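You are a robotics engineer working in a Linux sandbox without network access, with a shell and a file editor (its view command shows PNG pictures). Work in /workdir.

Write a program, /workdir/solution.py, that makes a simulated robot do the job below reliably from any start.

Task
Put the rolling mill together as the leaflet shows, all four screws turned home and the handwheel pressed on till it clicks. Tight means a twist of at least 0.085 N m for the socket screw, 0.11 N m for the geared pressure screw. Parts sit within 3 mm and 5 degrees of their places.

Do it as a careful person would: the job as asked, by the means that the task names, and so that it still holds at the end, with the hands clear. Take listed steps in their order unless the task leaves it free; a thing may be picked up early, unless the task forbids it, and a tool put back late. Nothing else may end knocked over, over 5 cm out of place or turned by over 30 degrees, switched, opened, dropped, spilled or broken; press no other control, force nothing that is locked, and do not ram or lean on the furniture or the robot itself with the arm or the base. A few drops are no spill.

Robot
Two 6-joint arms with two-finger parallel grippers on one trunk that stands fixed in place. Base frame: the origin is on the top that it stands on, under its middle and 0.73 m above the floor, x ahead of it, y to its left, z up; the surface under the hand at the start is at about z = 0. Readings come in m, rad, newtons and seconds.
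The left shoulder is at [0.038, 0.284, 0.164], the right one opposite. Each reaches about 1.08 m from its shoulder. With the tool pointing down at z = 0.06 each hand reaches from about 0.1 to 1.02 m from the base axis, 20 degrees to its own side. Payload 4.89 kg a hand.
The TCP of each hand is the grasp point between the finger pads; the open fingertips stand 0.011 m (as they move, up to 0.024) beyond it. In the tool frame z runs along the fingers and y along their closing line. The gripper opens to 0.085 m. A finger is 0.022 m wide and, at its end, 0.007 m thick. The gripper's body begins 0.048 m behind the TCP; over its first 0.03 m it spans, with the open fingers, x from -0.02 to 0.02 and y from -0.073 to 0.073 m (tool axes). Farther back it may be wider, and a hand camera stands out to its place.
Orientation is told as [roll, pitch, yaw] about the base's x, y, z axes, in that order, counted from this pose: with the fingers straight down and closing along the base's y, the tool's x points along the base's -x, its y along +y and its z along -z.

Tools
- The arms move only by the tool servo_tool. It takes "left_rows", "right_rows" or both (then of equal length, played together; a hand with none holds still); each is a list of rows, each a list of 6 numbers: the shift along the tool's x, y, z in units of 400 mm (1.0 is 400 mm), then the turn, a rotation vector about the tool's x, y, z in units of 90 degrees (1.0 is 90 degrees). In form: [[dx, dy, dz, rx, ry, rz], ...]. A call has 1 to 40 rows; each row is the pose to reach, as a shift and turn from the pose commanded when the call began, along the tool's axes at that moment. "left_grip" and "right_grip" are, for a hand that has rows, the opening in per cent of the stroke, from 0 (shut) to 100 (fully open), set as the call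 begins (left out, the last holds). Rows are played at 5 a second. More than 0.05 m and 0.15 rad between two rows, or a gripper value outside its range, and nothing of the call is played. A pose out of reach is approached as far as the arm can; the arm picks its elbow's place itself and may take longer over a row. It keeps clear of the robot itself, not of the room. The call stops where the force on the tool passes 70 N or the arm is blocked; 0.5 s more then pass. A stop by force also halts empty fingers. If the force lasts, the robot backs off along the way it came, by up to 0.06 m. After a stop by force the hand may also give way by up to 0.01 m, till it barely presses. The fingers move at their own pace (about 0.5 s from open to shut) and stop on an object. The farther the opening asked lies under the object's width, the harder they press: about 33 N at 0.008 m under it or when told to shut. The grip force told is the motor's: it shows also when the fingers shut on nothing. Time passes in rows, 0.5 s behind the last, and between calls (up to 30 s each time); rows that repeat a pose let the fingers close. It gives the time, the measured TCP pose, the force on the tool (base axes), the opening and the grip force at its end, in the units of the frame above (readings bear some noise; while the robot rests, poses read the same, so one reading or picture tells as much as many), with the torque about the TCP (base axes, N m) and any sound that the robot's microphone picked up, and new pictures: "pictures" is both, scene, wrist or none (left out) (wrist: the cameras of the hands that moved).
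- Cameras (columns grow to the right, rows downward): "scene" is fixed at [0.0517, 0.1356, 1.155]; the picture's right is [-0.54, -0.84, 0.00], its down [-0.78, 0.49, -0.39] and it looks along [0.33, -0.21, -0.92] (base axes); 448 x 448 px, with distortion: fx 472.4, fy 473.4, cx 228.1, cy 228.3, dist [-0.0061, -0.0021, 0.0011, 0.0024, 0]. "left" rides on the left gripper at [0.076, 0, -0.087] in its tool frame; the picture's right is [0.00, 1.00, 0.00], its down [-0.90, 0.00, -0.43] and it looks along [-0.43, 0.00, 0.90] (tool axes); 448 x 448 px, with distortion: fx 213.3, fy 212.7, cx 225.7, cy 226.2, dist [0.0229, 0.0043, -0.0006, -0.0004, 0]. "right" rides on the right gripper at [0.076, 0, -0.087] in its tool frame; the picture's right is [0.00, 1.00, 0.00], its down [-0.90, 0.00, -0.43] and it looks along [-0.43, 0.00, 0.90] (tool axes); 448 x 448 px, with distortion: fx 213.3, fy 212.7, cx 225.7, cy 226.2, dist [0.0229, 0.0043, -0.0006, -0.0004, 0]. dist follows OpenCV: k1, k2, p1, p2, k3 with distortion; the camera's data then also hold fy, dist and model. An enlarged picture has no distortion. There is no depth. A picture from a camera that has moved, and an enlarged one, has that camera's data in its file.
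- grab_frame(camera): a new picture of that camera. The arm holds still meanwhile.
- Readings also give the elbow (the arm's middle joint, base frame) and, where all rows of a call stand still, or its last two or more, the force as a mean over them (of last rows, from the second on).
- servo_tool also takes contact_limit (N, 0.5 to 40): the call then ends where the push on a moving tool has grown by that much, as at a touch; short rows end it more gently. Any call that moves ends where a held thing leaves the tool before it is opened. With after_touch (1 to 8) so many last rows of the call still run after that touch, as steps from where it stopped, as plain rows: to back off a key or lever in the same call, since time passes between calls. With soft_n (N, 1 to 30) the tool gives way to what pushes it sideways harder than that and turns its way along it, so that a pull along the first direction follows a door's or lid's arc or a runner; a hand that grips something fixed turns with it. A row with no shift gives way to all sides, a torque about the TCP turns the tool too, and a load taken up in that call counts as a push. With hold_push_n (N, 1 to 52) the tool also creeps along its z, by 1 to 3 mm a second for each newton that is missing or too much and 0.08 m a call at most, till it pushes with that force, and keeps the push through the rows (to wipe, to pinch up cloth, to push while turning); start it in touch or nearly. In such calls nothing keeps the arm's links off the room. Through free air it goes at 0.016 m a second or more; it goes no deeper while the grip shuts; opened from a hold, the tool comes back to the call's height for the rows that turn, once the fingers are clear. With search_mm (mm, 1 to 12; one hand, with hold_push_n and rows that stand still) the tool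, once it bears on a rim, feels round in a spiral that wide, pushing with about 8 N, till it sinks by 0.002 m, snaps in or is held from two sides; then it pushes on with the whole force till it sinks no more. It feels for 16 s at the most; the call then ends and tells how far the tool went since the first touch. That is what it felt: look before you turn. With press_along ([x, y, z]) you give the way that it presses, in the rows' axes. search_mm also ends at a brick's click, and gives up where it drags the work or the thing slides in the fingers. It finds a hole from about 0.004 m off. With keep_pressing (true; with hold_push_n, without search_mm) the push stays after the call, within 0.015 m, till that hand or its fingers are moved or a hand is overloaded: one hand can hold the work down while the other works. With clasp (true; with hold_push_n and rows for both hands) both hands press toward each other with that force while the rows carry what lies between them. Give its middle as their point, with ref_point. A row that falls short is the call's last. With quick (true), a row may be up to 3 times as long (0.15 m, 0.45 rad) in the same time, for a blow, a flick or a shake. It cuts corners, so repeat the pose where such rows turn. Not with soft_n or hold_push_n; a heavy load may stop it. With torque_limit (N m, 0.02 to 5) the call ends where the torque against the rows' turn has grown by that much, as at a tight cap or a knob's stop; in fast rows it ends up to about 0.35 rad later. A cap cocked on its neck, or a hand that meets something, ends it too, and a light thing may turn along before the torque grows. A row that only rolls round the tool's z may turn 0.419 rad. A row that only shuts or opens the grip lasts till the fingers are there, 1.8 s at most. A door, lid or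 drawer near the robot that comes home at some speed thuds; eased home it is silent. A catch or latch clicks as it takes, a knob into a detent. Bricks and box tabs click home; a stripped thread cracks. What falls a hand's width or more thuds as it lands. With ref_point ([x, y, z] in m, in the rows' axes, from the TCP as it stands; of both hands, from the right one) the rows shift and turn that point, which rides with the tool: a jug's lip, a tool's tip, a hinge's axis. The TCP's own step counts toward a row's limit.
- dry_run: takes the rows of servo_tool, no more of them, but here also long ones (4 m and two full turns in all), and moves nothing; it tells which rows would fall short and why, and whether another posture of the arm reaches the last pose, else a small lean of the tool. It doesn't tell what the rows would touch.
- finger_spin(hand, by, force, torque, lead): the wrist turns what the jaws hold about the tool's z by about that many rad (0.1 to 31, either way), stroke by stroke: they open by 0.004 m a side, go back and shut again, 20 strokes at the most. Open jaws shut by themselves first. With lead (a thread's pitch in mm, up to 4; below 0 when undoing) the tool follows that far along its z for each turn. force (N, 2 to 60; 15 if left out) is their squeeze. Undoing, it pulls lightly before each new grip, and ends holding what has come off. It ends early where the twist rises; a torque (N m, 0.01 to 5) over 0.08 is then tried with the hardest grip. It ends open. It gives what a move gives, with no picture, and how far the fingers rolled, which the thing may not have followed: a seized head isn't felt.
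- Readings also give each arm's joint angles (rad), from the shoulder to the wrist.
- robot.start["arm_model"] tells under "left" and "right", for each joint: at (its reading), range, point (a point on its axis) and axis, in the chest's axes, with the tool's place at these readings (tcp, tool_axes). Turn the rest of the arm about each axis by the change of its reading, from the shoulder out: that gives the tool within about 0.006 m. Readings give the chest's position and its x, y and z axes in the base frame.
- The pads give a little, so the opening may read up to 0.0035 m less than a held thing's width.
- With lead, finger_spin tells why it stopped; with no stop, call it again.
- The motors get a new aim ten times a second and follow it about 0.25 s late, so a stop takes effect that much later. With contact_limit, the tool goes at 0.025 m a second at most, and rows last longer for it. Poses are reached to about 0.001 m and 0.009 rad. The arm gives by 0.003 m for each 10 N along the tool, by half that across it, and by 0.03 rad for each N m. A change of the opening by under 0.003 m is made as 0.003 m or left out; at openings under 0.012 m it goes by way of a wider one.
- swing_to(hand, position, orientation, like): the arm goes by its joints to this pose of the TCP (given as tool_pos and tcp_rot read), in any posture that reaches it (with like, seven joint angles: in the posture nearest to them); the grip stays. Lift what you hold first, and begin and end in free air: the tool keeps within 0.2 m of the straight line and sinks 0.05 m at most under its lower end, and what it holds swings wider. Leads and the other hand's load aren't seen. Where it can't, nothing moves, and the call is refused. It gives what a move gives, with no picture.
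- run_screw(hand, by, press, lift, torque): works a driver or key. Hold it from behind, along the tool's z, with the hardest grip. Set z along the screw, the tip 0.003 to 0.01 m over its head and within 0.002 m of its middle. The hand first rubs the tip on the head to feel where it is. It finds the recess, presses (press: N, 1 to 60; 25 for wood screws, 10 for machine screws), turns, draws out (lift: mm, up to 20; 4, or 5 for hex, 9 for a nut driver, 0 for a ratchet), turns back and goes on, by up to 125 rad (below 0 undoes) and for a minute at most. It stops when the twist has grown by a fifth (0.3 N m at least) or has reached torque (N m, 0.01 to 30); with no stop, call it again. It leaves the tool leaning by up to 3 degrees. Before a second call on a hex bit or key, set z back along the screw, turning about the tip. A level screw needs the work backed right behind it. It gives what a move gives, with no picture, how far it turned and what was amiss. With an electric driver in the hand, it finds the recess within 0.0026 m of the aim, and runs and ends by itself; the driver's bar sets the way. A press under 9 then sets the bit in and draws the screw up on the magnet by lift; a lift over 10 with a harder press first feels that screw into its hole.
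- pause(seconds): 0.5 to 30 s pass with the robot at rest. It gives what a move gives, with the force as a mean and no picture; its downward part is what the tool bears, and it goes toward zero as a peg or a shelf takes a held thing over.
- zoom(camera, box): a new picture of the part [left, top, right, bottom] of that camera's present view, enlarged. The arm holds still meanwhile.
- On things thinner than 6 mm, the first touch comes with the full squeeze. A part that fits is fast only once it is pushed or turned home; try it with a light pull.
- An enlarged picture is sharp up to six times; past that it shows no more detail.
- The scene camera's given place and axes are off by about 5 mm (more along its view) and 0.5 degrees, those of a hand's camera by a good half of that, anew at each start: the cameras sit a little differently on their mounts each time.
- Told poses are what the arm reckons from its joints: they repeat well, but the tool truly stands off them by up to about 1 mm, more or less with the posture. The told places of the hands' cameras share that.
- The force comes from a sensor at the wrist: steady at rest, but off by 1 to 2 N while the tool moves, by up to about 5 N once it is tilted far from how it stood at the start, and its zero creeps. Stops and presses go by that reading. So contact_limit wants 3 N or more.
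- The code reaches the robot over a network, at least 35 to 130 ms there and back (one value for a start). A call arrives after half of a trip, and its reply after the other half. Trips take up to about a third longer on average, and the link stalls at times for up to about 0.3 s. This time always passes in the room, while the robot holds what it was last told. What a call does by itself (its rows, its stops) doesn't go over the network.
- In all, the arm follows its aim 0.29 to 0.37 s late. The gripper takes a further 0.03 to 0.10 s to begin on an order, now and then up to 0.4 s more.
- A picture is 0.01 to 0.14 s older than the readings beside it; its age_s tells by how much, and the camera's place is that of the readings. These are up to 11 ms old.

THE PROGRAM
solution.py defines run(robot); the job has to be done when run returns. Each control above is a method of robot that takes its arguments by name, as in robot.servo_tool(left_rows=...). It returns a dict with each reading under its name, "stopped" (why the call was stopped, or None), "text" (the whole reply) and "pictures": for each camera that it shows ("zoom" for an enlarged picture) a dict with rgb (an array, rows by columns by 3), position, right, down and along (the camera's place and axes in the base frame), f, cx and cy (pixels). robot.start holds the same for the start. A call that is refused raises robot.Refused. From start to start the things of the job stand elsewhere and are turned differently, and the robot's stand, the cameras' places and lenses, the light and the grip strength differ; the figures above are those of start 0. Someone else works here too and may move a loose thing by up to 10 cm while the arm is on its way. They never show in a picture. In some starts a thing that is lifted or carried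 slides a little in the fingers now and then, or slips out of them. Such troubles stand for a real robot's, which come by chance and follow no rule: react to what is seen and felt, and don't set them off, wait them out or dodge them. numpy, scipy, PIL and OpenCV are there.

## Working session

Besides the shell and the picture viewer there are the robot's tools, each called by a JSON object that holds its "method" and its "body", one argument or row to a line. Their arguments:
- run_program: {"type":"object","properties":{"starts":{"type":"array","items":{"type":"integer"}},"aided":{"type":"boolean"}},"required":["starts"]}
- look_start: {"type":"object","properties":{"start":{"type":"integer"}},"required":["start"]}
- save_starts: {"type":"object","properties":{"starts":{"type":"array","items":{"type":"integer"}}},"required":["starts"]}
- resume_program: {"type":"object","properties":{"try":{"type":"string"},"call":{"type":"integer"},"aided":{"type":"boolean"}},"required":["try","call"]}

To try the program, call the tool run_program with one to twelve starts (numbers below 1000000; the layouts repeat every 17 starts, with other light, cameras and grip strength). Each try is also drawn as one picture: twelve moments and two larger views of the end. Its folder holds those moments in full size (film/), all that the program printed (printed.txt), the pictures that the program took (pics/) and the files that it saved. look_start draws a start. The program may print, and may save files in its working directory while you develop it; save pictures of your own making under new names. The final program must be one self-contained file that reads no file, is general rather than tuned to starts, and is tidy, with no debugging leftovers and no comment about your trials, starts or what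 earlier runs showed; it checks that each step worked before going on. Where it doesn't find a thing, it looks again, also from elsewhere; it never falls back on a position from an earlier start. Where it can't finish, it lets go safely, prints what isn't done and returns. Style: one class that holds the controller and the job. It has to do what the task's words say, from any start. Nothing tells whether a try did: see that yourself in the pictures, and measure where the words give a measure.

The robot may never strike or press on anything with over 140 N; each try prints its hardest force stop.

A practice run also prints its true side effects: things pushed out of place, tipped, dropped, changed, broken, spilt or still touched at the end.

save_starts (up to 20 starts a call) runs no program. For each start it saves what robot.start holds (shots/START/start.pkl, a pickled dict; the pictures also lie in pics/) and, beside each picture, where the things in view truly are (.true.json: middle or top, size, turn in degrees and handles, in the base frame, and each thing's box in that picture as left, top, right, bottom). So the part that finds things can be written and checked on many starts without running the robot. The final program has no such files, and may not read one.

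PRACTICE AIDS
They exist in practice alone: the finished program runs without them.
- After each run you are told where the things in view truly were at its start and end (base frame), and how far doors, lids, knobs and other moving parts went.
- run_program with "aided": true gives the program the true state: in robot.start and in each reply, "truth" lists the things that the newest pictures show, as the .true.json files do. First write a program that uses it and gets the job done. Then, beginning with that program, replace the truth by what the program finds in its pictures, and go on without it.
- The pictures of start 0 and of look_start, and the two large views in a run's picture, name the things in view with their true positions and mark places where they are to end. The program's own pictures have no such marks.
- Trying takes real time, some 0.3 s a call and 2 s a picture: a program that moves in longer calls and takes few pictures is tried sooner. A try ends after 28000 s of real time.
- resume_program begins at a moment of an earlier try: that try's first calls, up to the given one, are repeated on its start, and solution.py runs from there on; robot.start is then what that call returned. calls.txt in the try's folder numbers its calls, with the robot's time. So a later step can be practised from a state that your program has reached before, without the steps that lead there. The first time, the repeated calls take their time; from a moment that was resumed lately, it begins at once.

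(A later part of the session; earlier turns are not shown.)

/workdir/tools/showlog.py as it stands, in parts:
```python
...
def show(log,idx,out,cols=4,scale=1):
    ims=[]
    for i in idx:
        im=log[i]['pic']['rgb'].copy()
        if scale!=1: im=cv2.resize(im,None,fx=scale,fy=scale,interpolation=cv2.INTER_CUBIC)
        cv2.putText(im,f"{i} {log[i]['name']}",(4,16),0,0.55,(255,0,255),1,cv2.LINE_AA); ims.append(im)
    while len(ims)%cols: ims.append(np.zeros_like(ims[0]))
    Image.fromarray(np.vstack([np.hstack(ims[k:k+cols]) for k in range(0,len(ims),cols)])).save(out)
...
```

View /workdir/v/a.png

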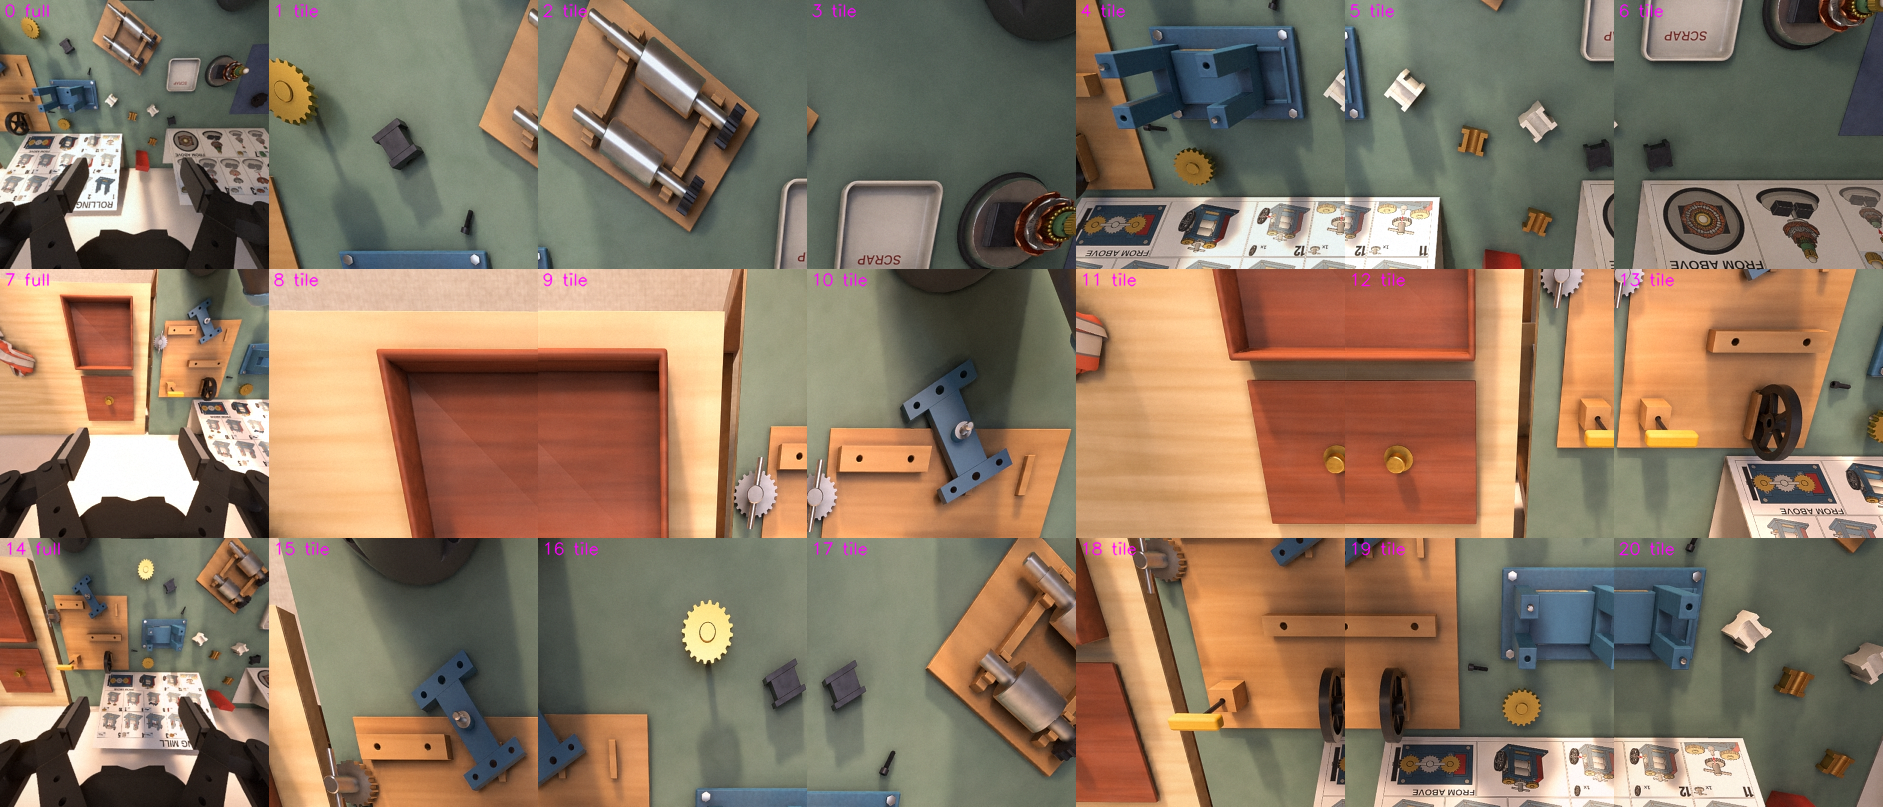

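```bash
cd /workdir; mkdir -p src; cat > src/10_geom.py <<'E'
import itertools
from types import SimpleNamespace as Record

import cv2
import numpy as np
from scipy.spatial.transform import Rotation

MM = 0.001
PI = np.pi
inv = np.linalg.inv
norm = np.linalg.norm


# ---------------------------------------------------------------- poses

def shift(x=0.0, y=0.0, z=0.0):
    pose = np.eye(4)
    pose[:3, 3] = x, y, z
    return pose


def twist(six):
    """Pose from a shift and a rotation vector."""
    pose = shift(*six[:3])
    pose[:3, :3] = cv2.Rodrigues(np.array(six[3:], float))[0]
    return pose


def untwist(pose):
    return np.r_[pose[:3, 3], Rotation.from_matrix(pose[:3, :3]).as_rotvec()]


def turn(axis, angle):
    six = np.zeros(6)
    six[3 + "xyz".index(axis)] = angle
    return twist(six)


def apply(pose, points):
    return np.asarray(points, float) @ pose[:3, :3].T + pose[:3, 3]


def heading(pose):
    return np.arctan2(pose[1, 0], pose[0, 0])


def wrap(angle, period=2 * PI):
    return (angle + period / 2) % period - period / 2


DOWN = np.diag([-1.0, 1.0, -1.0, 1.0])


# ---------------------------------------------------------------- solids (sizes in mm)

def circle(radius, x=0.0, y=0.0, n=28):
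    a = np.arange(n) * 2 * PI / n
    return np.c_[x + radius * np.cos(a), y + radius * np.sin(a)]


def cog(teeth, root, tip, root_width, tip_width):
    """Outline of a spur gear with one tooth on the x axis."""
    tooth = np.array([root - 0.5j * root_width, tip - 0.5j * tip_width,
                      tip + 0.5j * tip_width, root + 0.5j * root_width])
    points = np.concatenate([tooth * np.exp(2j * PI * k / teeth) for k in range(teeth)])
    return np.c_[points.real, points.imag]


def prism(outline, z0, z1, tone, pose=np.eye(4), holes=()):
    """A counter-clockwise outline drawn out along z."""
    loops = [np.array(outline, float) * MM] + [np.array(h, float)[::-1] * MM for h in holes]
    return Record(loops=loops, z0=z0 * MM, z1=z1 * MM, tone=tone, pose=pose, back=inv(pose),
                  a=np.vstack(loops), b=np.vstack([np.roll(v, -1, 0) for v in loops]))


def box(x0, x1, y0, y1, z0, z1, tone, pose=np.eye(4), holes=()):
    x0, x1, y0, y1 = *sorted((x0, x1)), *sorted((y0, y1))
    return prism([(x0, y0), (x1, y0), (x1, y1), (x0, y1)], z0, z1, tone, pose, holes)


def rod(radius, z0, z1, tone, pose=np.eye(4), x=0.0, y=0.0, holes=()):
    return prism(circle(radius, x, y), z0, z1, tone, pose, holes)


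def within(solid, xy):
    """Which of the points lie inside the solid's outline."""
    a, b = solid.a, solid.b
    x, y = xy[:, :1], xy[:, 1:2]
    straddles = (a[:, 1] > y) != (b[:, 1] > y)
    slope = (b[:, 0] - a[:, 0]) / (b[:, 1] - a[:, 1] + 1e-15)
    return (straddles & (x < a[:, 0] + (y - a[:, 1]) * slope)).sum(1) % 2 == 1


def hidden(solids, points, eye):
    """Which of the points have a solid between them and the eye."""
    blocked = np.zeros(len(points), bool)
    for solid in solids:
        p = apply(solid.back, points)
        ray = apply(solid.back, eye) - p
        low = np.r_[solid.a.min(0), solid.z0]
        high = np.r_[solid.a.max(0), solid.z1]
        ta, tb = (low - p) / (ray + 1e-15), (high - p) / (ray + 1e-15)
        t0, t1 = np.minimum(ta, tb).max(1).clip(0), np.maximum(ta, tb).min(1).clip(None, 1)
        near = np.flatnonzero((t0 < t1) & ~blocked)
        if len(solid.a) > 4 and len(near):
            s = p[near, :2] + t0[near, None] * ray[near, :2]
            d = (t1 - t0)[near, None] * ray[near, :2]
            e = solid.b - solid.a
            wx, wy = solid.a[:, 0] - s[:, :1], solid.a[:, 1] - s[:, 1:]
            det = d[:, :1] * e[:, 1] - d[:, 1:] * e[:, 0] + 1e-18
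            u, v = (wx * e[:, 1] - wy * e[:, 0]) / det, (wx * d[:, 1:] - wy * d[:, :1]) / det
            crosses = ((u >= 0) & (u <= 1) & (v >= 0) & (v <= 1)).any(1)
            near = near[crosses | within(solid, s + d / 2)]
        blocked[near] = True
    return blocked


def edges_of(solids):
    """Rows of start, end, the two faces' normals and whether the edge is sharp."""
    rows = []
    for solid in solids:
        for loop in solid.loops:
            n = len(loop)
            along = np.roll(loop, -1, 0) - loop
            side = np.c_[along[:, 1], -along[:, 0], np.zeros(n)] / norm(along, axis=1)[:, None]
            before, up = np.roll(side, 1, 0), np.tile([0.0, 0.0, 1.0], (n, 1))
            low, high = np.c_[loop, np.full(n, solid.z0)], np.c_[loop, np.full(n, solid.z1)]
            for a, b, n1, n2 in ((high, np.roll(high, -1, 0), side, up), (low, np.roll(low, -1, 0), side, -up),
                                 (low, high, side, before)):
                axes = solid.pose[:3, :3].T
                rows.append(np.c_[apply(solid.pose, a), apply(solid.pose, b), n1 @ axes, n2 @ axes,
                                  (n1 * n2).sum(1) < 0.9])
    return np.vstack(rows)


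def model(solids, spacing):
    """Solids with points spread along those of their edges that can show."""
    edges = edges_of(solids)
    length = norm(edges[:, 3:6] - edges[:, :3], axis=1)
    count = np.maximum(1, np.round(length / (spacing * MM))).astype(int)
    index = np.repeat(np.arange(len(edges)), count)
    part = np.concatenate([(np.arange(n) + 0.5) / n for n in count])
    e = edges[index]
    points = e[:, :3] + (e[:, 3:6] - e[:, :3]) * part[:, None]
    keep = np.ones(len(e), bool)
    for solid in solids:
        for out, back in ((e[:, 6:9], e[:, 9:12]), (e[:, 9:12], e[:, 6:9])):
            p = apply(solid.back, points + (out - back * 0.5 * e[:, 12:]) * 0.1 * MM)
            covered = (p[:, 2] > solid.z0) & (p[:, 2] < solid.z1) & within(solid, p[:, :2])
            p = apply(solid.back, points + (out + back) * 0.1 * MM)
            buried = (p[:, 2] > solid.z0) & (p[:, 2] < solid.z1) & within(solid, p[:, :2])
            p = apply(solid.back, points + (out - back) * 0.1 * MM)
            flush = (p[:, 2] > solid.z0) & (p[:, 2] < solid.z1) & within(solid, p[:, :2])
            keep &= ~(buried | (covered & flush & (e[:, 12] > 0)))
    e, index = e[keep], index[keep]
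    return Record(solids=solids, points=points[keep], along=(e[:, 3:6] - e[:, :3]) / length[index, None],
                  n1=e[:, 6:9], n2=e[:, 9:12], sharp=e[:, 12] > 0, index=index, part=part[keep],
                  size=np.minimum(length[index] / count[index] / (spacing * MM), 1.0))


# ---------------------------------------------------------------- pictures

def picture(raw):
    told = shift(*raw["position"])
    axes = np.column_stack([raw["right"], raw["down"], raw["along"]])
    told[:3, :3] = Rotation.from_matrix(axes).as_matrix()
    rgb = np.ascontiguousarray(raw["rgb"])
    tones = cv2.GaussianBlur(np.log(rgb.astype(np.float32) + 25.0), (0, 0), 0.7)
    return Record(rgb=rgb, tones=tones, told=told, pose=told, f=raw["f"], centre=np.array([raw["cx"], raw["cy"]]),
                  covers=[], free=None)


def project(pic, points, pose=None):
    p = apply(inv(pic.pose if pose is None else pose), points)
    return pic.centre + pic.f * p[..., :2] / np.maximum(p[..., 2:], 1e-3)


def sample(image, xy):
    flat = xy.reshape(-1, xy.shape[-2] if xy.ndim > 2 else 1, 2).astype(np.float32)
    values = cv2.remap(image, flat[..., 0], flat[..., 1], cv2.INTER_LINEAR, borderMode=cv2.BORDER_REPLICATE)
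    return values.reshape(xy.shape[:-1] + image.shape[2:])


def showing(shape, pose, pic):
    """Indices of the model's edge points that the picture shows."""
    eye = apply(inv(pose), pic.pose[:3, 3])
    ray = eye - shape.points
    f1, f2 = (ray * shape.n1).sum(1) > 0, (ray * shape.n2).sum(1) > 0
    world = apply(pose, shape.points)
    xy = project(pic, world)
    inside = (xy > 3).all(1) & (xy < np.array(pic.rgb.shape[1::-1]) - 4).all(1) & (world[:, 2] > -3 * MM)
    seen = np.flatnonzero(np.where(shape.sharp, f1 | f2, f1 != f2) & inside)
    if pic.free is not None:
        seen = seen[pic.free[xy[seen, 1].astype(int), xy[seen, 0].astype(int)]]
    lifted = shape.points[seen] + (shape.n1 + shape.n2)[seen] * 0.06 * MM
    keep = ~hidden(shape.solids, lifted, eye)
    for solids, place in pic.covers:
        keep &= ~hidden(solids, apply(inv(place) @ pose, lifted), apply(inv(place), pic.pose[:3, 3]))
    return seen[keep]


def edge_marks(shape, pose, pic, reach):
    """For each edge point in view, the picture's strongest edges across it, up to reach pixels off."""
    seen = showing(shape, pose, pic)
    if len(seen) < 4:
        return None
    world = apply(pose, shape.points[seen])
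    xy = project(pic, world)
    along = project(pic, world + shape.along[seen] @ pose[:3, :3].T * MM) - xy
    length = norm(along, axis=1) + 1e-9
    along /= length[:, None]
    normal = along[:, ::-1] * [1, -1]
    steps = np.arange(-reach - 2, reach + 3)
    line = xy[:, None] + normal[:, None] * steps[:, None]
    ahead, mid, behind = (sample(pic.tones, line + along[:, None] * k) for k in (1.5, 0.0, -1.5))
    profile = (ahead + mid + behind) / 3
    across = norm(profile[:, 2:] - profile[:, :-2], axis=2) / 2
    strength = (across - norm(ahead - behind, axis=2)[:, 1:-1] / 3).clip(0)
    left, here, right = across[:, :-2], across[:, 1:-1], across[:, 2:]
    peaks = np.where((here >= left) & (here > right), strength[:, 1:-1], 0)
    offset = steps[2:-2] + ((left - right) / (2 * np.minimum(left - 2 * here + right, -1e-6))).clip(-0.5, 0.5)
    best = np.argsort(-peaks, axis=1)[:, :4]
    peaks, offset = np.take_along_axis(peaks, best, 1), np.take_along_axis(offset, best, 1)
    return Record(pic=pic, seen=seen, xy=xy, normal=normal, offset=offset,
                  strength=peaks ** 2 / (peaks ** 2 + 0.04 ** 2) * (0.6 + 0.4 * np.tanh(peaks / 0.2)),
                  weight=shape.size[seen] * np.minimum(length / np.percentile(length, 75), 1.0))


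def pull(marks, xy, spread):
    """How far each point is to move across its edge, and how much that counts."""
    gap = marks.offset - ((xy - marks.xy) * marks.normal).sum(1)[:, None]
    match = marks.strength * np.exp(-0.5 * (gap / spread) ** 2)
    total = match.sum(1)
    return (match * gap).sum(1) / (total + 1e-9), marks.weight * total / (total + 0.15)


def solve(marks, pixels, sigma, spreads, start=None):
    """Unknowns, known beforehand to within sigma, that lay pixels(unknowns) on the marked edges."""
    x = np.zeros(len(sigma)) if start is None else start.copy()
    here = pixels(x)
    slopes = [np.empty((len(m.xy), len(x))) for m in marks]
    for k, step in enumerate(np.eye(len(x)) * 1e-5):
        for slope, m, a, b in zip(slopes, marks, here, pixels(x + step)):
            slope[:, k] = ((b - a) * m.normal).sum(1) / 1e-5
    slope = np.vstack(slopes)
    for spread in spreads:
        gap, weight = map(np.concatenate, zip(*(pull(m, xy, spread) for m, xy in zip(marks, pixels(x)))))
        weight = weight / (8 * max(spread, 1.0) ** 2)
        x += np.linalg.solve(slope.T @ (slope * weight[:, None]) + np.diag(sigma ** -2.0),
                             slope.T @ (gap * weight) - x * sigma ** -2.0)
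    return x


def agreement(shape, pose, pics):
    """The share of the model's edges that the pictures bear out."""
    got = total = 0.0
    for marks in filter(None, (edge_marks(shape, pose, pic, 3) for pic in pics)):
        got += marks.weight @ (marks.strength * np.exp(-0.5 * (marks.offset / 1.3) ** 2)).max(1)
        total += marks.weight.sum()
    return got / (total + 10.0)


def fit(shape, pose, pics, sigma, reaches=(12, 6, 3), axes=np.eye(3)):
    """Pose that lays the model on the pictures; sigma bounds its shift and turn along the given axes."""
    sigma = np.array(sigma, float)
    free = sigma > 0
    pivot = shift(*apply(pose, shape.points.mean(0)))
    pivot[:3, :3] = axes
    rest = inv(pivot) @ pose

    def posed(x):
        six = np.zeros(6)
        six[free] = x
        return pivot @ twist(six) @ rest

    x = np.zeros(free.sum())
    for reach in reaches:
        marks = list(filter(None, (edge_marks(shape, posed(x), pic, reach) for pic in pics)))
        if not marks:
            break
        x = solve(marks, lambda v: [project(m.pic, apply(posed(v), shape.points[m.seen])) for m in marks],
                  sigma[free], np.geomspace(reach / 1.7, max(reach / 4, 0.9), 6), x)
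    return posed(x)
E
cat > tools/meas.py <<'E'
import sys,pickle
exec(open('/workdir/src/10_geom.py').read())
from PIL import Image
np.set_printoptions(precision=4,suppress=True,linewidth=170)
def overlay(pic,items,scale=1,label=''):
    im=cv2.resize(pic.rgb,None,fx=scale,fy=scale,interpolation=cv2.INTER_CUBIC)
    for shape,pose in items:
        s=showing(shape,pose,pic)
        for x,y in (project(pic,apply(pose,shape.points[s]))+0.5)*scale-0.5: cv2.circle(im,(int(x*16),int(y*16)),12,(255,0,255),-1,cv2.LINE_AA,4)
    cv2.putText(im,label,(4,16),0,0.5,(255,255,0),1,cv2.LINE_AA)
    return im
def grid(ims,cols,out='/workdir/v/a.png'):
    ims=list(ims)
    while len(ims)%cols: ims.append(np.zeros_like(ims[0]))
    Image.fromarray(np.vstack([np.hstack(ims[k:k+cols]) for k in range(0,len(ims),cols)])).save(out)
def topl(pic,xy,z):
    d=pic.pose[:3,:3]@np.r_[(np.array(xy)-pic.centre)/pic.f,1]; c=pic.pose[:3,3]; return c+d*(z-c[2])/d[2]
def tri(obs):
    A=np.zeros((3,3));b=np.zeros(3)
    for pic,xy in obs:
        d=pic.pose[:3,:3]@np.r_[(np.array(xy)-pic.centre)/pic.f,1]; d/=norm(d); P=np.eye(3)-np.outer(d,d); A+=P; b+=P@pic.pose[:3,3]
    return np.linalg.solve(A,b)
def dimfit(build,dims,pose,pics,spacing,psig=(.005,.005,.0003,0,0,.05),eye=False,reaches=(16,10,6,4,3,3),fixed=(),percam=0.0003,dsig=3.):
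    """fit dims (mm), pose, optionally the hand-eye correction, and small per-station shifts"""
    dims=dict(dims); keys=[k for k in dims if k not in fixed]; psig=np.array(psig,float); fr=psig>0
    X=np.eye(4); st={}; sid=[st.setdefault(tuple(p.told[:3,3].round(3)),len(st)) for p in pics]
    base=[p.pose for p in pics]
    sig=np.r_[np.full(len(keys),dsig*MM),psig[fr],[.004]*3*eye,[.007]*3*eye,np.full(3*len(st),percam)]
    x=np.zeros(len(sig))
    def un(v):
        d=dict(dims); i=len(keys)
        for k,u in zip(keys,v): d[k]=dims[k]+u/MM
        six=np.zeros(6); six[fr]=v[i:i+fr.sum()]; i+=fr.sum()
        P=shift(*pose[:3,3])@twist(six)@shift(*-pose[:3,3])@pose
        X=twist(v[i:i+6]) if eye else np.eye(4); i+=6*eye
        S=v[i:].reshape(-1,3)
        return d,P,X,[shift(*S[s])@b@X for b,s in zip(base,sid)],S
    for reach in reaches:
        d,P,X,C,S=un(x); sh=model(build(Record(**d)),spacing)
        for p,c in zip(pics,C): p.pose=c
        ms=[(i,edge_marks(sh,P,p,reach)) for i,p in enumerate(pics)]; ms=[(i,m) for i,m in ms if m]
        def pix(v):
            d,P,X,C,S=un(v); e=edges_of(build(Record(**d)))[sh.index]; pts=apply(P,e[:,:3]+(e[:,3:6]-e[:,:3])*sh.part[:,None])
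            return [project(m.pic,pts[m.seen],C[i]) for i,m in ms]
        x=solve([m for i,m in ms],pix,sig,np.geomspace(reach/1.7,max(reach/4,.9),6),x)
    d,P,X,C,S=un(x); sh=model(build(Record(**d)),spacing)
    for p,c in zip(pics,C): p.pose=c
    print({k:round(float(v),2) for k,v in d.items()}); print('pose',untwist(P),'eye',untwist(X),'agree',round(agreement(sh,P,pics),3),'station shifts mm',np.abs(S).max(0)*1000)
    return d,P,X,sh
E
cat > /tmp/m1.py <<'E'
exec(open('/workdir/tools/meas.py').read())
L=pickle.load(open('/workdir/runs/005_start0/log.pkl','rb')); P=[picture(e['pic']) for e in L]
o=lambda i,x,y:(P[i],(x-448*(i%4),y-448*(i//4%4)))
print('hole L',tri([o(1,581,42),o(4,61,766),o(7,1409,779),o(10,953,1153),o(14,1055,1519)]))
print('pin L',tri([o(1,577,327),o(4,313,761),o(7,1650,816),o(10,1131,1289),o(14,1050,1726)]))
print('hole R',tri([o(2,947,319),o(5,756,831),o(11,1549,1269),o(15,1439,1693)]))
print('pin R',tri([o(5,507,851),o(6,1064,871),o(9,500,1294)]))
print('bolt',tri([o(1,699,22),o(4,46,646),o(6,996,511),o(9,662,906)]),tri([o(1,680,358),o(4,352,646),o(6,1209,511),o(9,792,1043)]))
for z in (0.012,):
  for a in [o(0,351,101),o(0,339,305),o(0,59,305),o(4,90,641),o(4,309,641),o(4,104,657),o(4,296,657)]: print(topl(*a,z))
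print('slot floor',tri([o(6,1076,628),o(8,141,1257),o(10,1032,955)]))
for a in [o(4,6,718),o(4,112,718),o(4,118,814),o(4,252,718),o(4,364,718)]: print(topl(*a,0.13))
for a in [o(3,1499,207),o(3,1610,207),o(3,1606,343)]: print(topl(*a,0.03))
E
python3 /tmp/m1.py
```

```text
hole L [ 0.3526 -0.0344  0.127 ]
pin L [ 0.4023 -0.0344  0.1353]
hole R [ 0.4022 -0.1279  0.1273]
pin R [ 0.3518 -0.1289  0.1338]
bolt [0.3312 0.0071 0.015 ] [0.4232 0.0072 0.0149]
[0.324  0.0174 0.012 ]
[0.432  0.0193 0.012 ]
[ 0.4324 -0.1502  0.012 ]
[0.3438 0.0095 0.012 ]
[0.4101 0.0094 0.012 ]
[0.3479 0.0053 0.012 ]
[0.4063 0.0052 0.012 ]
slot floor [ 0.3664 -0.0244  0.0571]
[ 0.3421 -0.0256  0.13  ]
[ 0.3629 -0.0256  0.13  ]
[ 0.3633 -0.0431  0.13  ]
[ 0.3902 -0.0257  0.13  ]
[ 0.4121 -0.0257  0.13  ]
[ 0.3473 -0.0436  0.03  ]
[ 0.407  -0.0437  0.03  ]
[ 0.4065 -0.1181  0.03  ]
```

```bash
cd /workdir; cat > /tmp/m2.py <<'E'
exec(open('/workdir/tools/meas.py').read())
L=pickle.load(open('/workdir/runs/005_start0/log.pkl','rb')); P=[picture(e['pic']) for e in L]
def frame(d):
    s=[box(-d.bx,d.bx,-d.by0,d.by1,0,d.bz,'b'),box(-d.tx,d.tx,-d.y0,d.y0,d.bz,d.tz,'b'),
       box(-d.rx,d.rx,d.ry0,d.ry1,d.bz,d.rz,'b')]
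    for a in(-1,1):
        s+=[box(a*d.rx0,a*d.rx,d.y1,d.ry0,d.bz,d.rz,'b'),box(-d.x1,d.x1,a*d.y0,a*d.y1,d.bz,d.fz,'b'),
            box(a*d.x0,a*d.x1,a*d.y0,a*d.y1,d.fz,d.H,'b'),
            box(-a*d.x0,-a*d.x1,a*d.y0,a*d.y1,d.fz,d.H,'b',holes=[circle(d.hr,-a*d.px,a*d.py)]),
            rod(d.pr,d.H,d.pz,'s',x=a*d.px,y=a*d.py),rod(d.pr2,d.pz,d.pz2,'s',x=a*d.px,y=a*d.py)]
    return s
dims=dict(bx=54,by0=69,by1=100,bz=10,tx=30,tz=30,y0=38,y1=56,x0=13.5,x1=35,fz=57,H=127,hr=3,px=25,py=47,pr=3,pz=133,pr2=1.6,pz2=135,rx=33,rx0=29,ry0=86,ry1=90,rz=15)
idx=[0,1,2,3,4,5,6,7,8,9,10,11,13,14,15]
pics=[P[i] for i in idx]
d,F,X,sh=dimfit(frame,dims,shift(0.377,-0.0812,0),pics,2.5,eye=True)
for p in pics: p.pose=p.told
d,F,X2,sh=dimfit(frame,d,F,[setattr(p,'pose',p.told@X) or p for p in pics],2.5,eye=True,reaches=(5,4,3,3))
pickle.dump(X@X2,open('/workdir/v/X0left.pkl','wb')); print(untwist(X@X2))
grid([overlay(P[i],[(sh,F)]) for i in (1,4,5,6,8,9,13,10)],4)
E
time python3 /tmp/m2.py
```

```text
{'bx': 54.74, 'by0': 69.55, 'by1': 99.8, 'bz': 10.15, 'tx': 29.96, 'tz': 33.18, 'y0': 38.28, 'y1': 55.68, 'x0': 13.66, 'x1': 35.71, 'fz': 47.57, 'H': 126.91, 'hr': 2.98, 'px': 24.98, 'py': 47.02, 'pr': 2.99, 'pz': 135.07, 'pr2': 3.07, 'pz2': 135.15, 'rx': 33.25, 'rx0': 28.12, 'ry0': 84.64, 'ry1': 89.73, 'rz': 13.39}
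pose [ 0.3781 -0.0806  0.0001  0.      0.     -0.0006] eye [ 0.0017 -0.0008 -0.0006 -0.0036 -0.0014 -0.0007] agree 0.629 station shifts mm [0.1914 0.1401 0.3181]
{'bx': 54.71, 'by0': 69.53, 'by1': 99.78, 'bz': 10.11, 'tx': 29.95, 'tz': 33.16, 'y0': 38.26, 'y1': 55.66, 'x0': 13.66, 'x1': 35.7, 'fz': 47.48, 'H': 126.81, 'hr': 2.98, 'px': 24.97, 'py': 47.01, 'pr': 2.99, 'pz': 134.99, 'pr2': 3.08, 'pz2': 135.06, 'rx': 33.24, 'rx0': 28.12, 'ry0': 84.61, 'ry1': 89.7, 'rz': 13.34}
pose [ 0.3781 -0.0805  0.0001  0.      0.     -0.0007] eye [ 0.     -0.0001  0.0001 -0.0001 -0.0001  0.    ] agree 0.629 station shifts mm [0.1803 0.1382 0.3083]
[ 0.0017 -0.0009 -0.0006 -0.0037 -0.0014 -0.0007]
real	0m9.060s
user	0m10.308s
sys	0m0.398s
```

View /workdir/v/a.png

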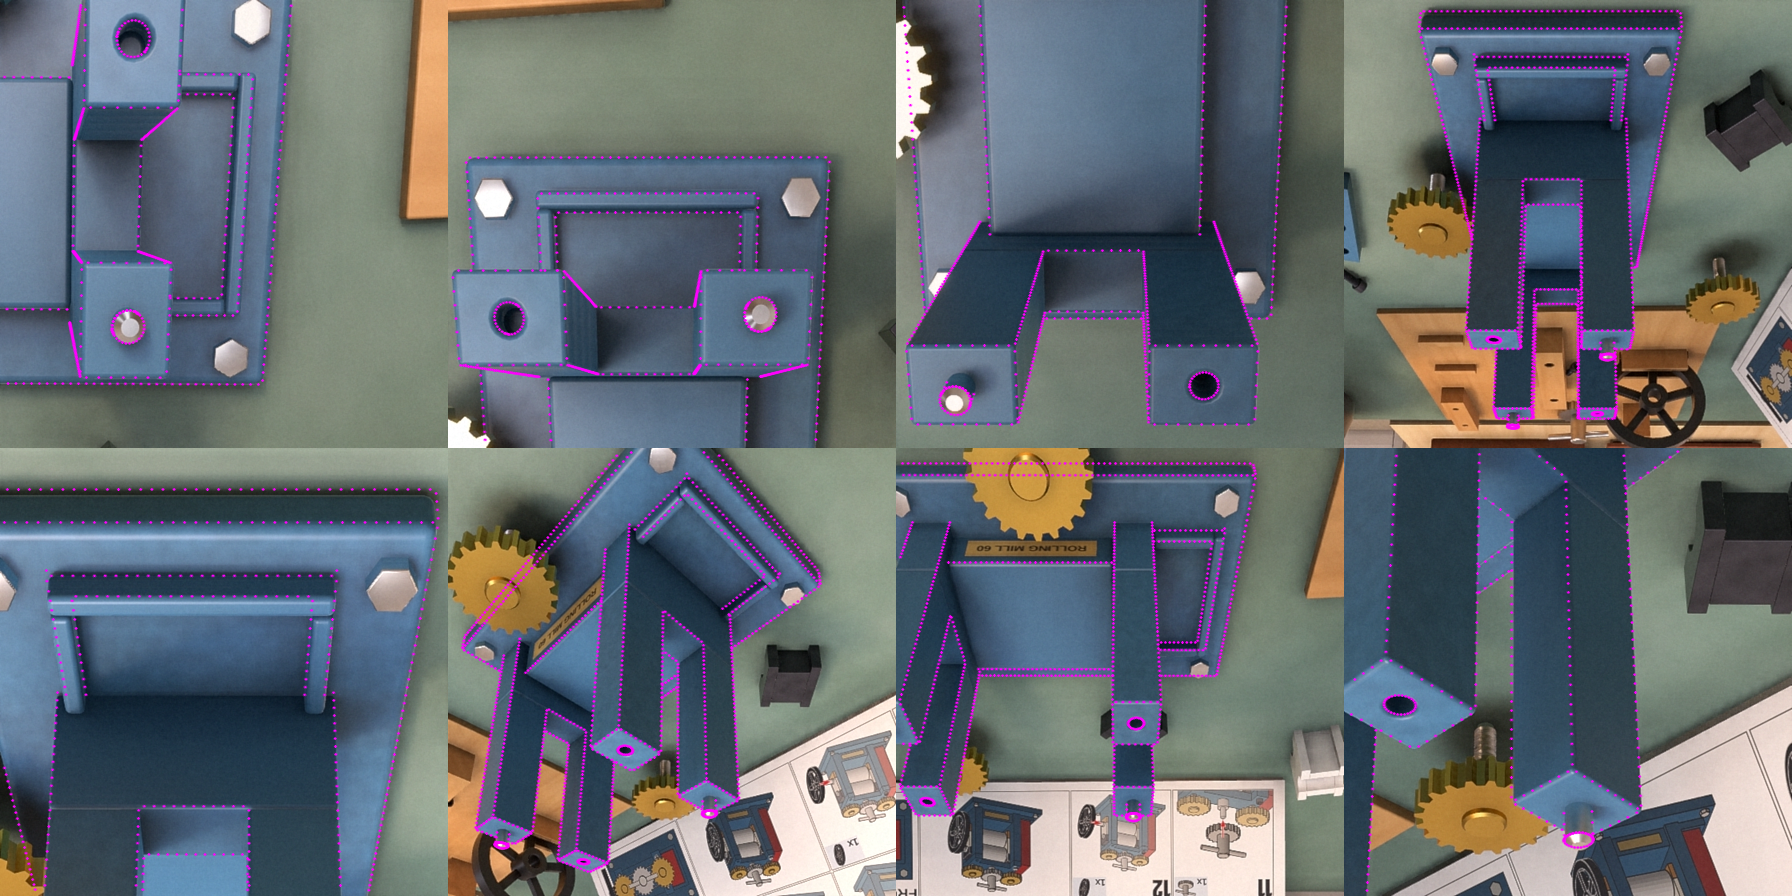

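```bash
cd /workdir; cat > /tmp/m3.py <<'E'
exec(open('/workdir/tools/meas.py').read())
L=pickle.load(open('/workdir/runs/005_start0/log.pkl','rb')); P=[picture(e['pic']) for e in L]
X=pickle.load(open('/workdir/v/X0left.pkl','rb'))
for p,e in zip(P,L):
    if e['h']=='left': p.pose=p.told@X
SIDE=turn('x',PI/2)  # outline (x,z), drawn along -y
def groove(w,h,r,top,bottom,dt=0,db=0):
    a=np.linspace(0,PI,13)
    lo=[(-r*np.cos(t),r*np.sin(t)-db) for t in a] if bottom else []
    hi=[(r*np.cos(t),h+dt-r*np.sin(t)) for t in a] if top else []
    if lo: lo[0]=(lo[0][0],0); lo[-1]=(lo[-1][0],0)
    if hi: hi[0]=(hi[0][0],h); hi[-1]=(hi[-1][0],h)
    return [(-w,0)]+lo+[(w,0),(w,h)]+hi+[(-w,h)]
def sad(d,top=True,bottom=True):
    return [prism(groove(d.w0,d.h,d.r,top,bottom,d.dt,d.db),-d.y0,d.y0,'w',SIDE)]+[prism(groove(d.w1,d.h,d.r,top,bottom,d.dt,d.db),a,b,'w',SIDE) for a,b in((d.y0,d.y1),(-d.y1,-d.y0))]
ims=[]
pics=[P[i] for i in (17,18,19)]
d,F,_,sh=dimfit(sad,dict(w0=13,w1=17,y0=9.5,y1=15.5,h=37,r=7.3,dt=0,db=0),shift(0.504,0.103,0)@turn('z',np.radians(-78+90)),pics,1.0,reaches=(24,16,10,6,4,3),psig=(.005,.005,0,0,0,.05))
ims+=[overlay(p,[(sh,F)]) for p in pics]
pics=[P[i] for i in (43,42,6,9,10,3,0)]
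d,F,_,sh=dimfit(lambda d:sad(d,False,True),dict(w0=13,w1=17,y0=9.5,y1=15.5,h=18,r=7.3,dt=0,db=0),shift(0.248,0.007,0)@turn('z',np.radians(166+90)),pics[:2],1.0,reaches=(24,16,10,6,4,3),psig=(.005,.005,0,0,0,.05))
ims+=[overlay(pics[0],[(sh,F)])]
d,F,_,sh=dimfit(lambda d:sad(d,False,True),d,shift(0.476,-0.03,0)@turn('z',np.radians(-135+90)),pics[2:],1.0,reaches=(10,6,4,3),psig=(.005,.005,0,0,0,.05))
def guard(d):
    return [prism([(-d.a,-d.b),(-d.a+d.t,-d.b),(-d.a+d.t,d.b-d.t),(d.a-d.t,d.b-d.t),(d.a-d.t,-d.b),(d.a,-d.b),(d.a,d.b),(-d.a,d.b)],0,d.h-d.t,'r'),box(-d.a,d.a,-d.b,d.b,d.h-d.t,d.h,'r')]
pics=[P[i] for i in (20,21,22,23)]
d,F,_,sh=dimfit(guard,dict(a=27,b=13,t=2,h=118),shift(0.456,0.237,0)@turn('z',np.radians(13+90)),pics,2.0,psig=(.005,.005,0,0,0,.05))
ims+=[overlay(p,[(sh,F)]) for p in pics]
AX=turn('x',-PI/2) # z -> +y
def roller(d,long):
    s=[rod(d.R,-d.b,d.b,'s',AX),rod(d.r,d.b,d.g0,'s',AX),rod(d.r,-d.e0,-d.b,'s',AX),prism(cog(16,d.gr,d.gt,d.w0,d.w1),d.g0,d.g1,'k',AX@turn('z',d.ph/18))]
    if long: s.append(rod(d.r2,-d.e1,-d.e0,'s',AX))
    return s
for long,c,off,idx in((1,(0.278,0.149),0,(24,25,26,29,30,31,32,33)),(0,(0.349,0.164),-0.0105,(24,27,28,29,32,34))):
    pics=[P[i] for i in idx]; best=None
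    P0=shift(*c,0.031)@turn('z',np.radians(3))@shift(0,off+0.0035,0)
    d,F,_,sh=dimfit(lambda d:roller(d,long),dict(R=18,b=30,r=7,g0=66,g1=78,e0=65,e1=86,r2=6,gr=17,gt=20.5,w0=5,w1=2.5,ph=0),P0,pics,2.0,psig=(.005,.005,0.002,0,0,.05),reaches=(24,16,10,6,4,3))
    ims+=[overlay(p,[(sh,F)]) for p in (pics[:3]+pics[-1:])]
grid(ims,4)
E
time python3 /tmp/m3.py
```

```text
{'w0': 13.06, 'w1': 16.99, 'y0': 9.62, 'y1': 15.54, 'h': 36.89, 'r': 7.25, 'dt': 0.03, 'db': 0.15}
pose [0.5045 0.1024 0.     0.     0.     0.2003] eye [0. 0. 0. 0. 0. 0.] agree 0.792 station shifts mm [0.3553 0.2873 0.286 ]
{'w0': 12.87, 'w1': 16.98, 'y0': 9.8, 'y1': 15.36, 'h': 17.96, 'r': 7.42, 'dt': 0.0, 'db': 0.41}
pose [ 0.2474  0.0059  0.     -0.     -0.     -1.8221] eye [0. 0. 0. 0. 0. 0.] agree 0.739 station shifts mm [0.0022 0.0039 0.0032]
{'w0': 12.88, 'w1': 16.87, 'y0': 9.62, 'y1': 15.41, 'h': 17.53, 'r': 7.35, 'dt': 0.0, 'db': 0.6}
pose [ 0.4759 -0.0301  0.      0.      0.     -0.7931] eye [0. 0. 0. 0. 0. 0.] agree 0.706 station shifts mm [0.087  0.1694 0.1457]
{'a': 26.81, 'b': 12.66, 't': 2.83, 'h': 117.74}
pose [0.4564 0.2367 0.     0.     0.     1.8065] eye [0. 0. 0. 0. 0. 0.] agree 0.792 station shifts mm [0.3472 0.2151 0.2614]
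{'R': 18.03, 'b': 29.39, 'r': 7.03, 'g0': 64.59, 'g1': 76.58, 'e0': 65.66, 'e1': 86.81, 'r2': 4.17, 'gr': 17.67, 'gt': 19.74, 'w0': 5.09, 'w1': 3.71, 'ph': 0.11}
pose [0.2775 0.1541 0.0311 0.     0.     0.0509] eye [0. 0. 0. 0. 0. 0.] agree 0.504 station shifts mm [0.0799 0.111  0.0405]
{'R': 17.99, 'b': 29.11, 'r': 7.05, 'g0': 64.38, 'g1': 76.25, 'e0': 66.12, 'e1': 86.0, 'r2': 6.0, 'gr': 17.66, 'gt': 19.52, 'w0': 3.43, 'w1': 5.3, 'ph': -1.05}
pose [0.3495 0.158  0.0308 0.     0.     0.0501] eye [0. 0. 0. 0. 0. 0.] agree 0.502 station shifts mm [0.0251 0.1474 0.0296]
real	0m7.612s
user	0m8.813s
sys	0m0.347s
```

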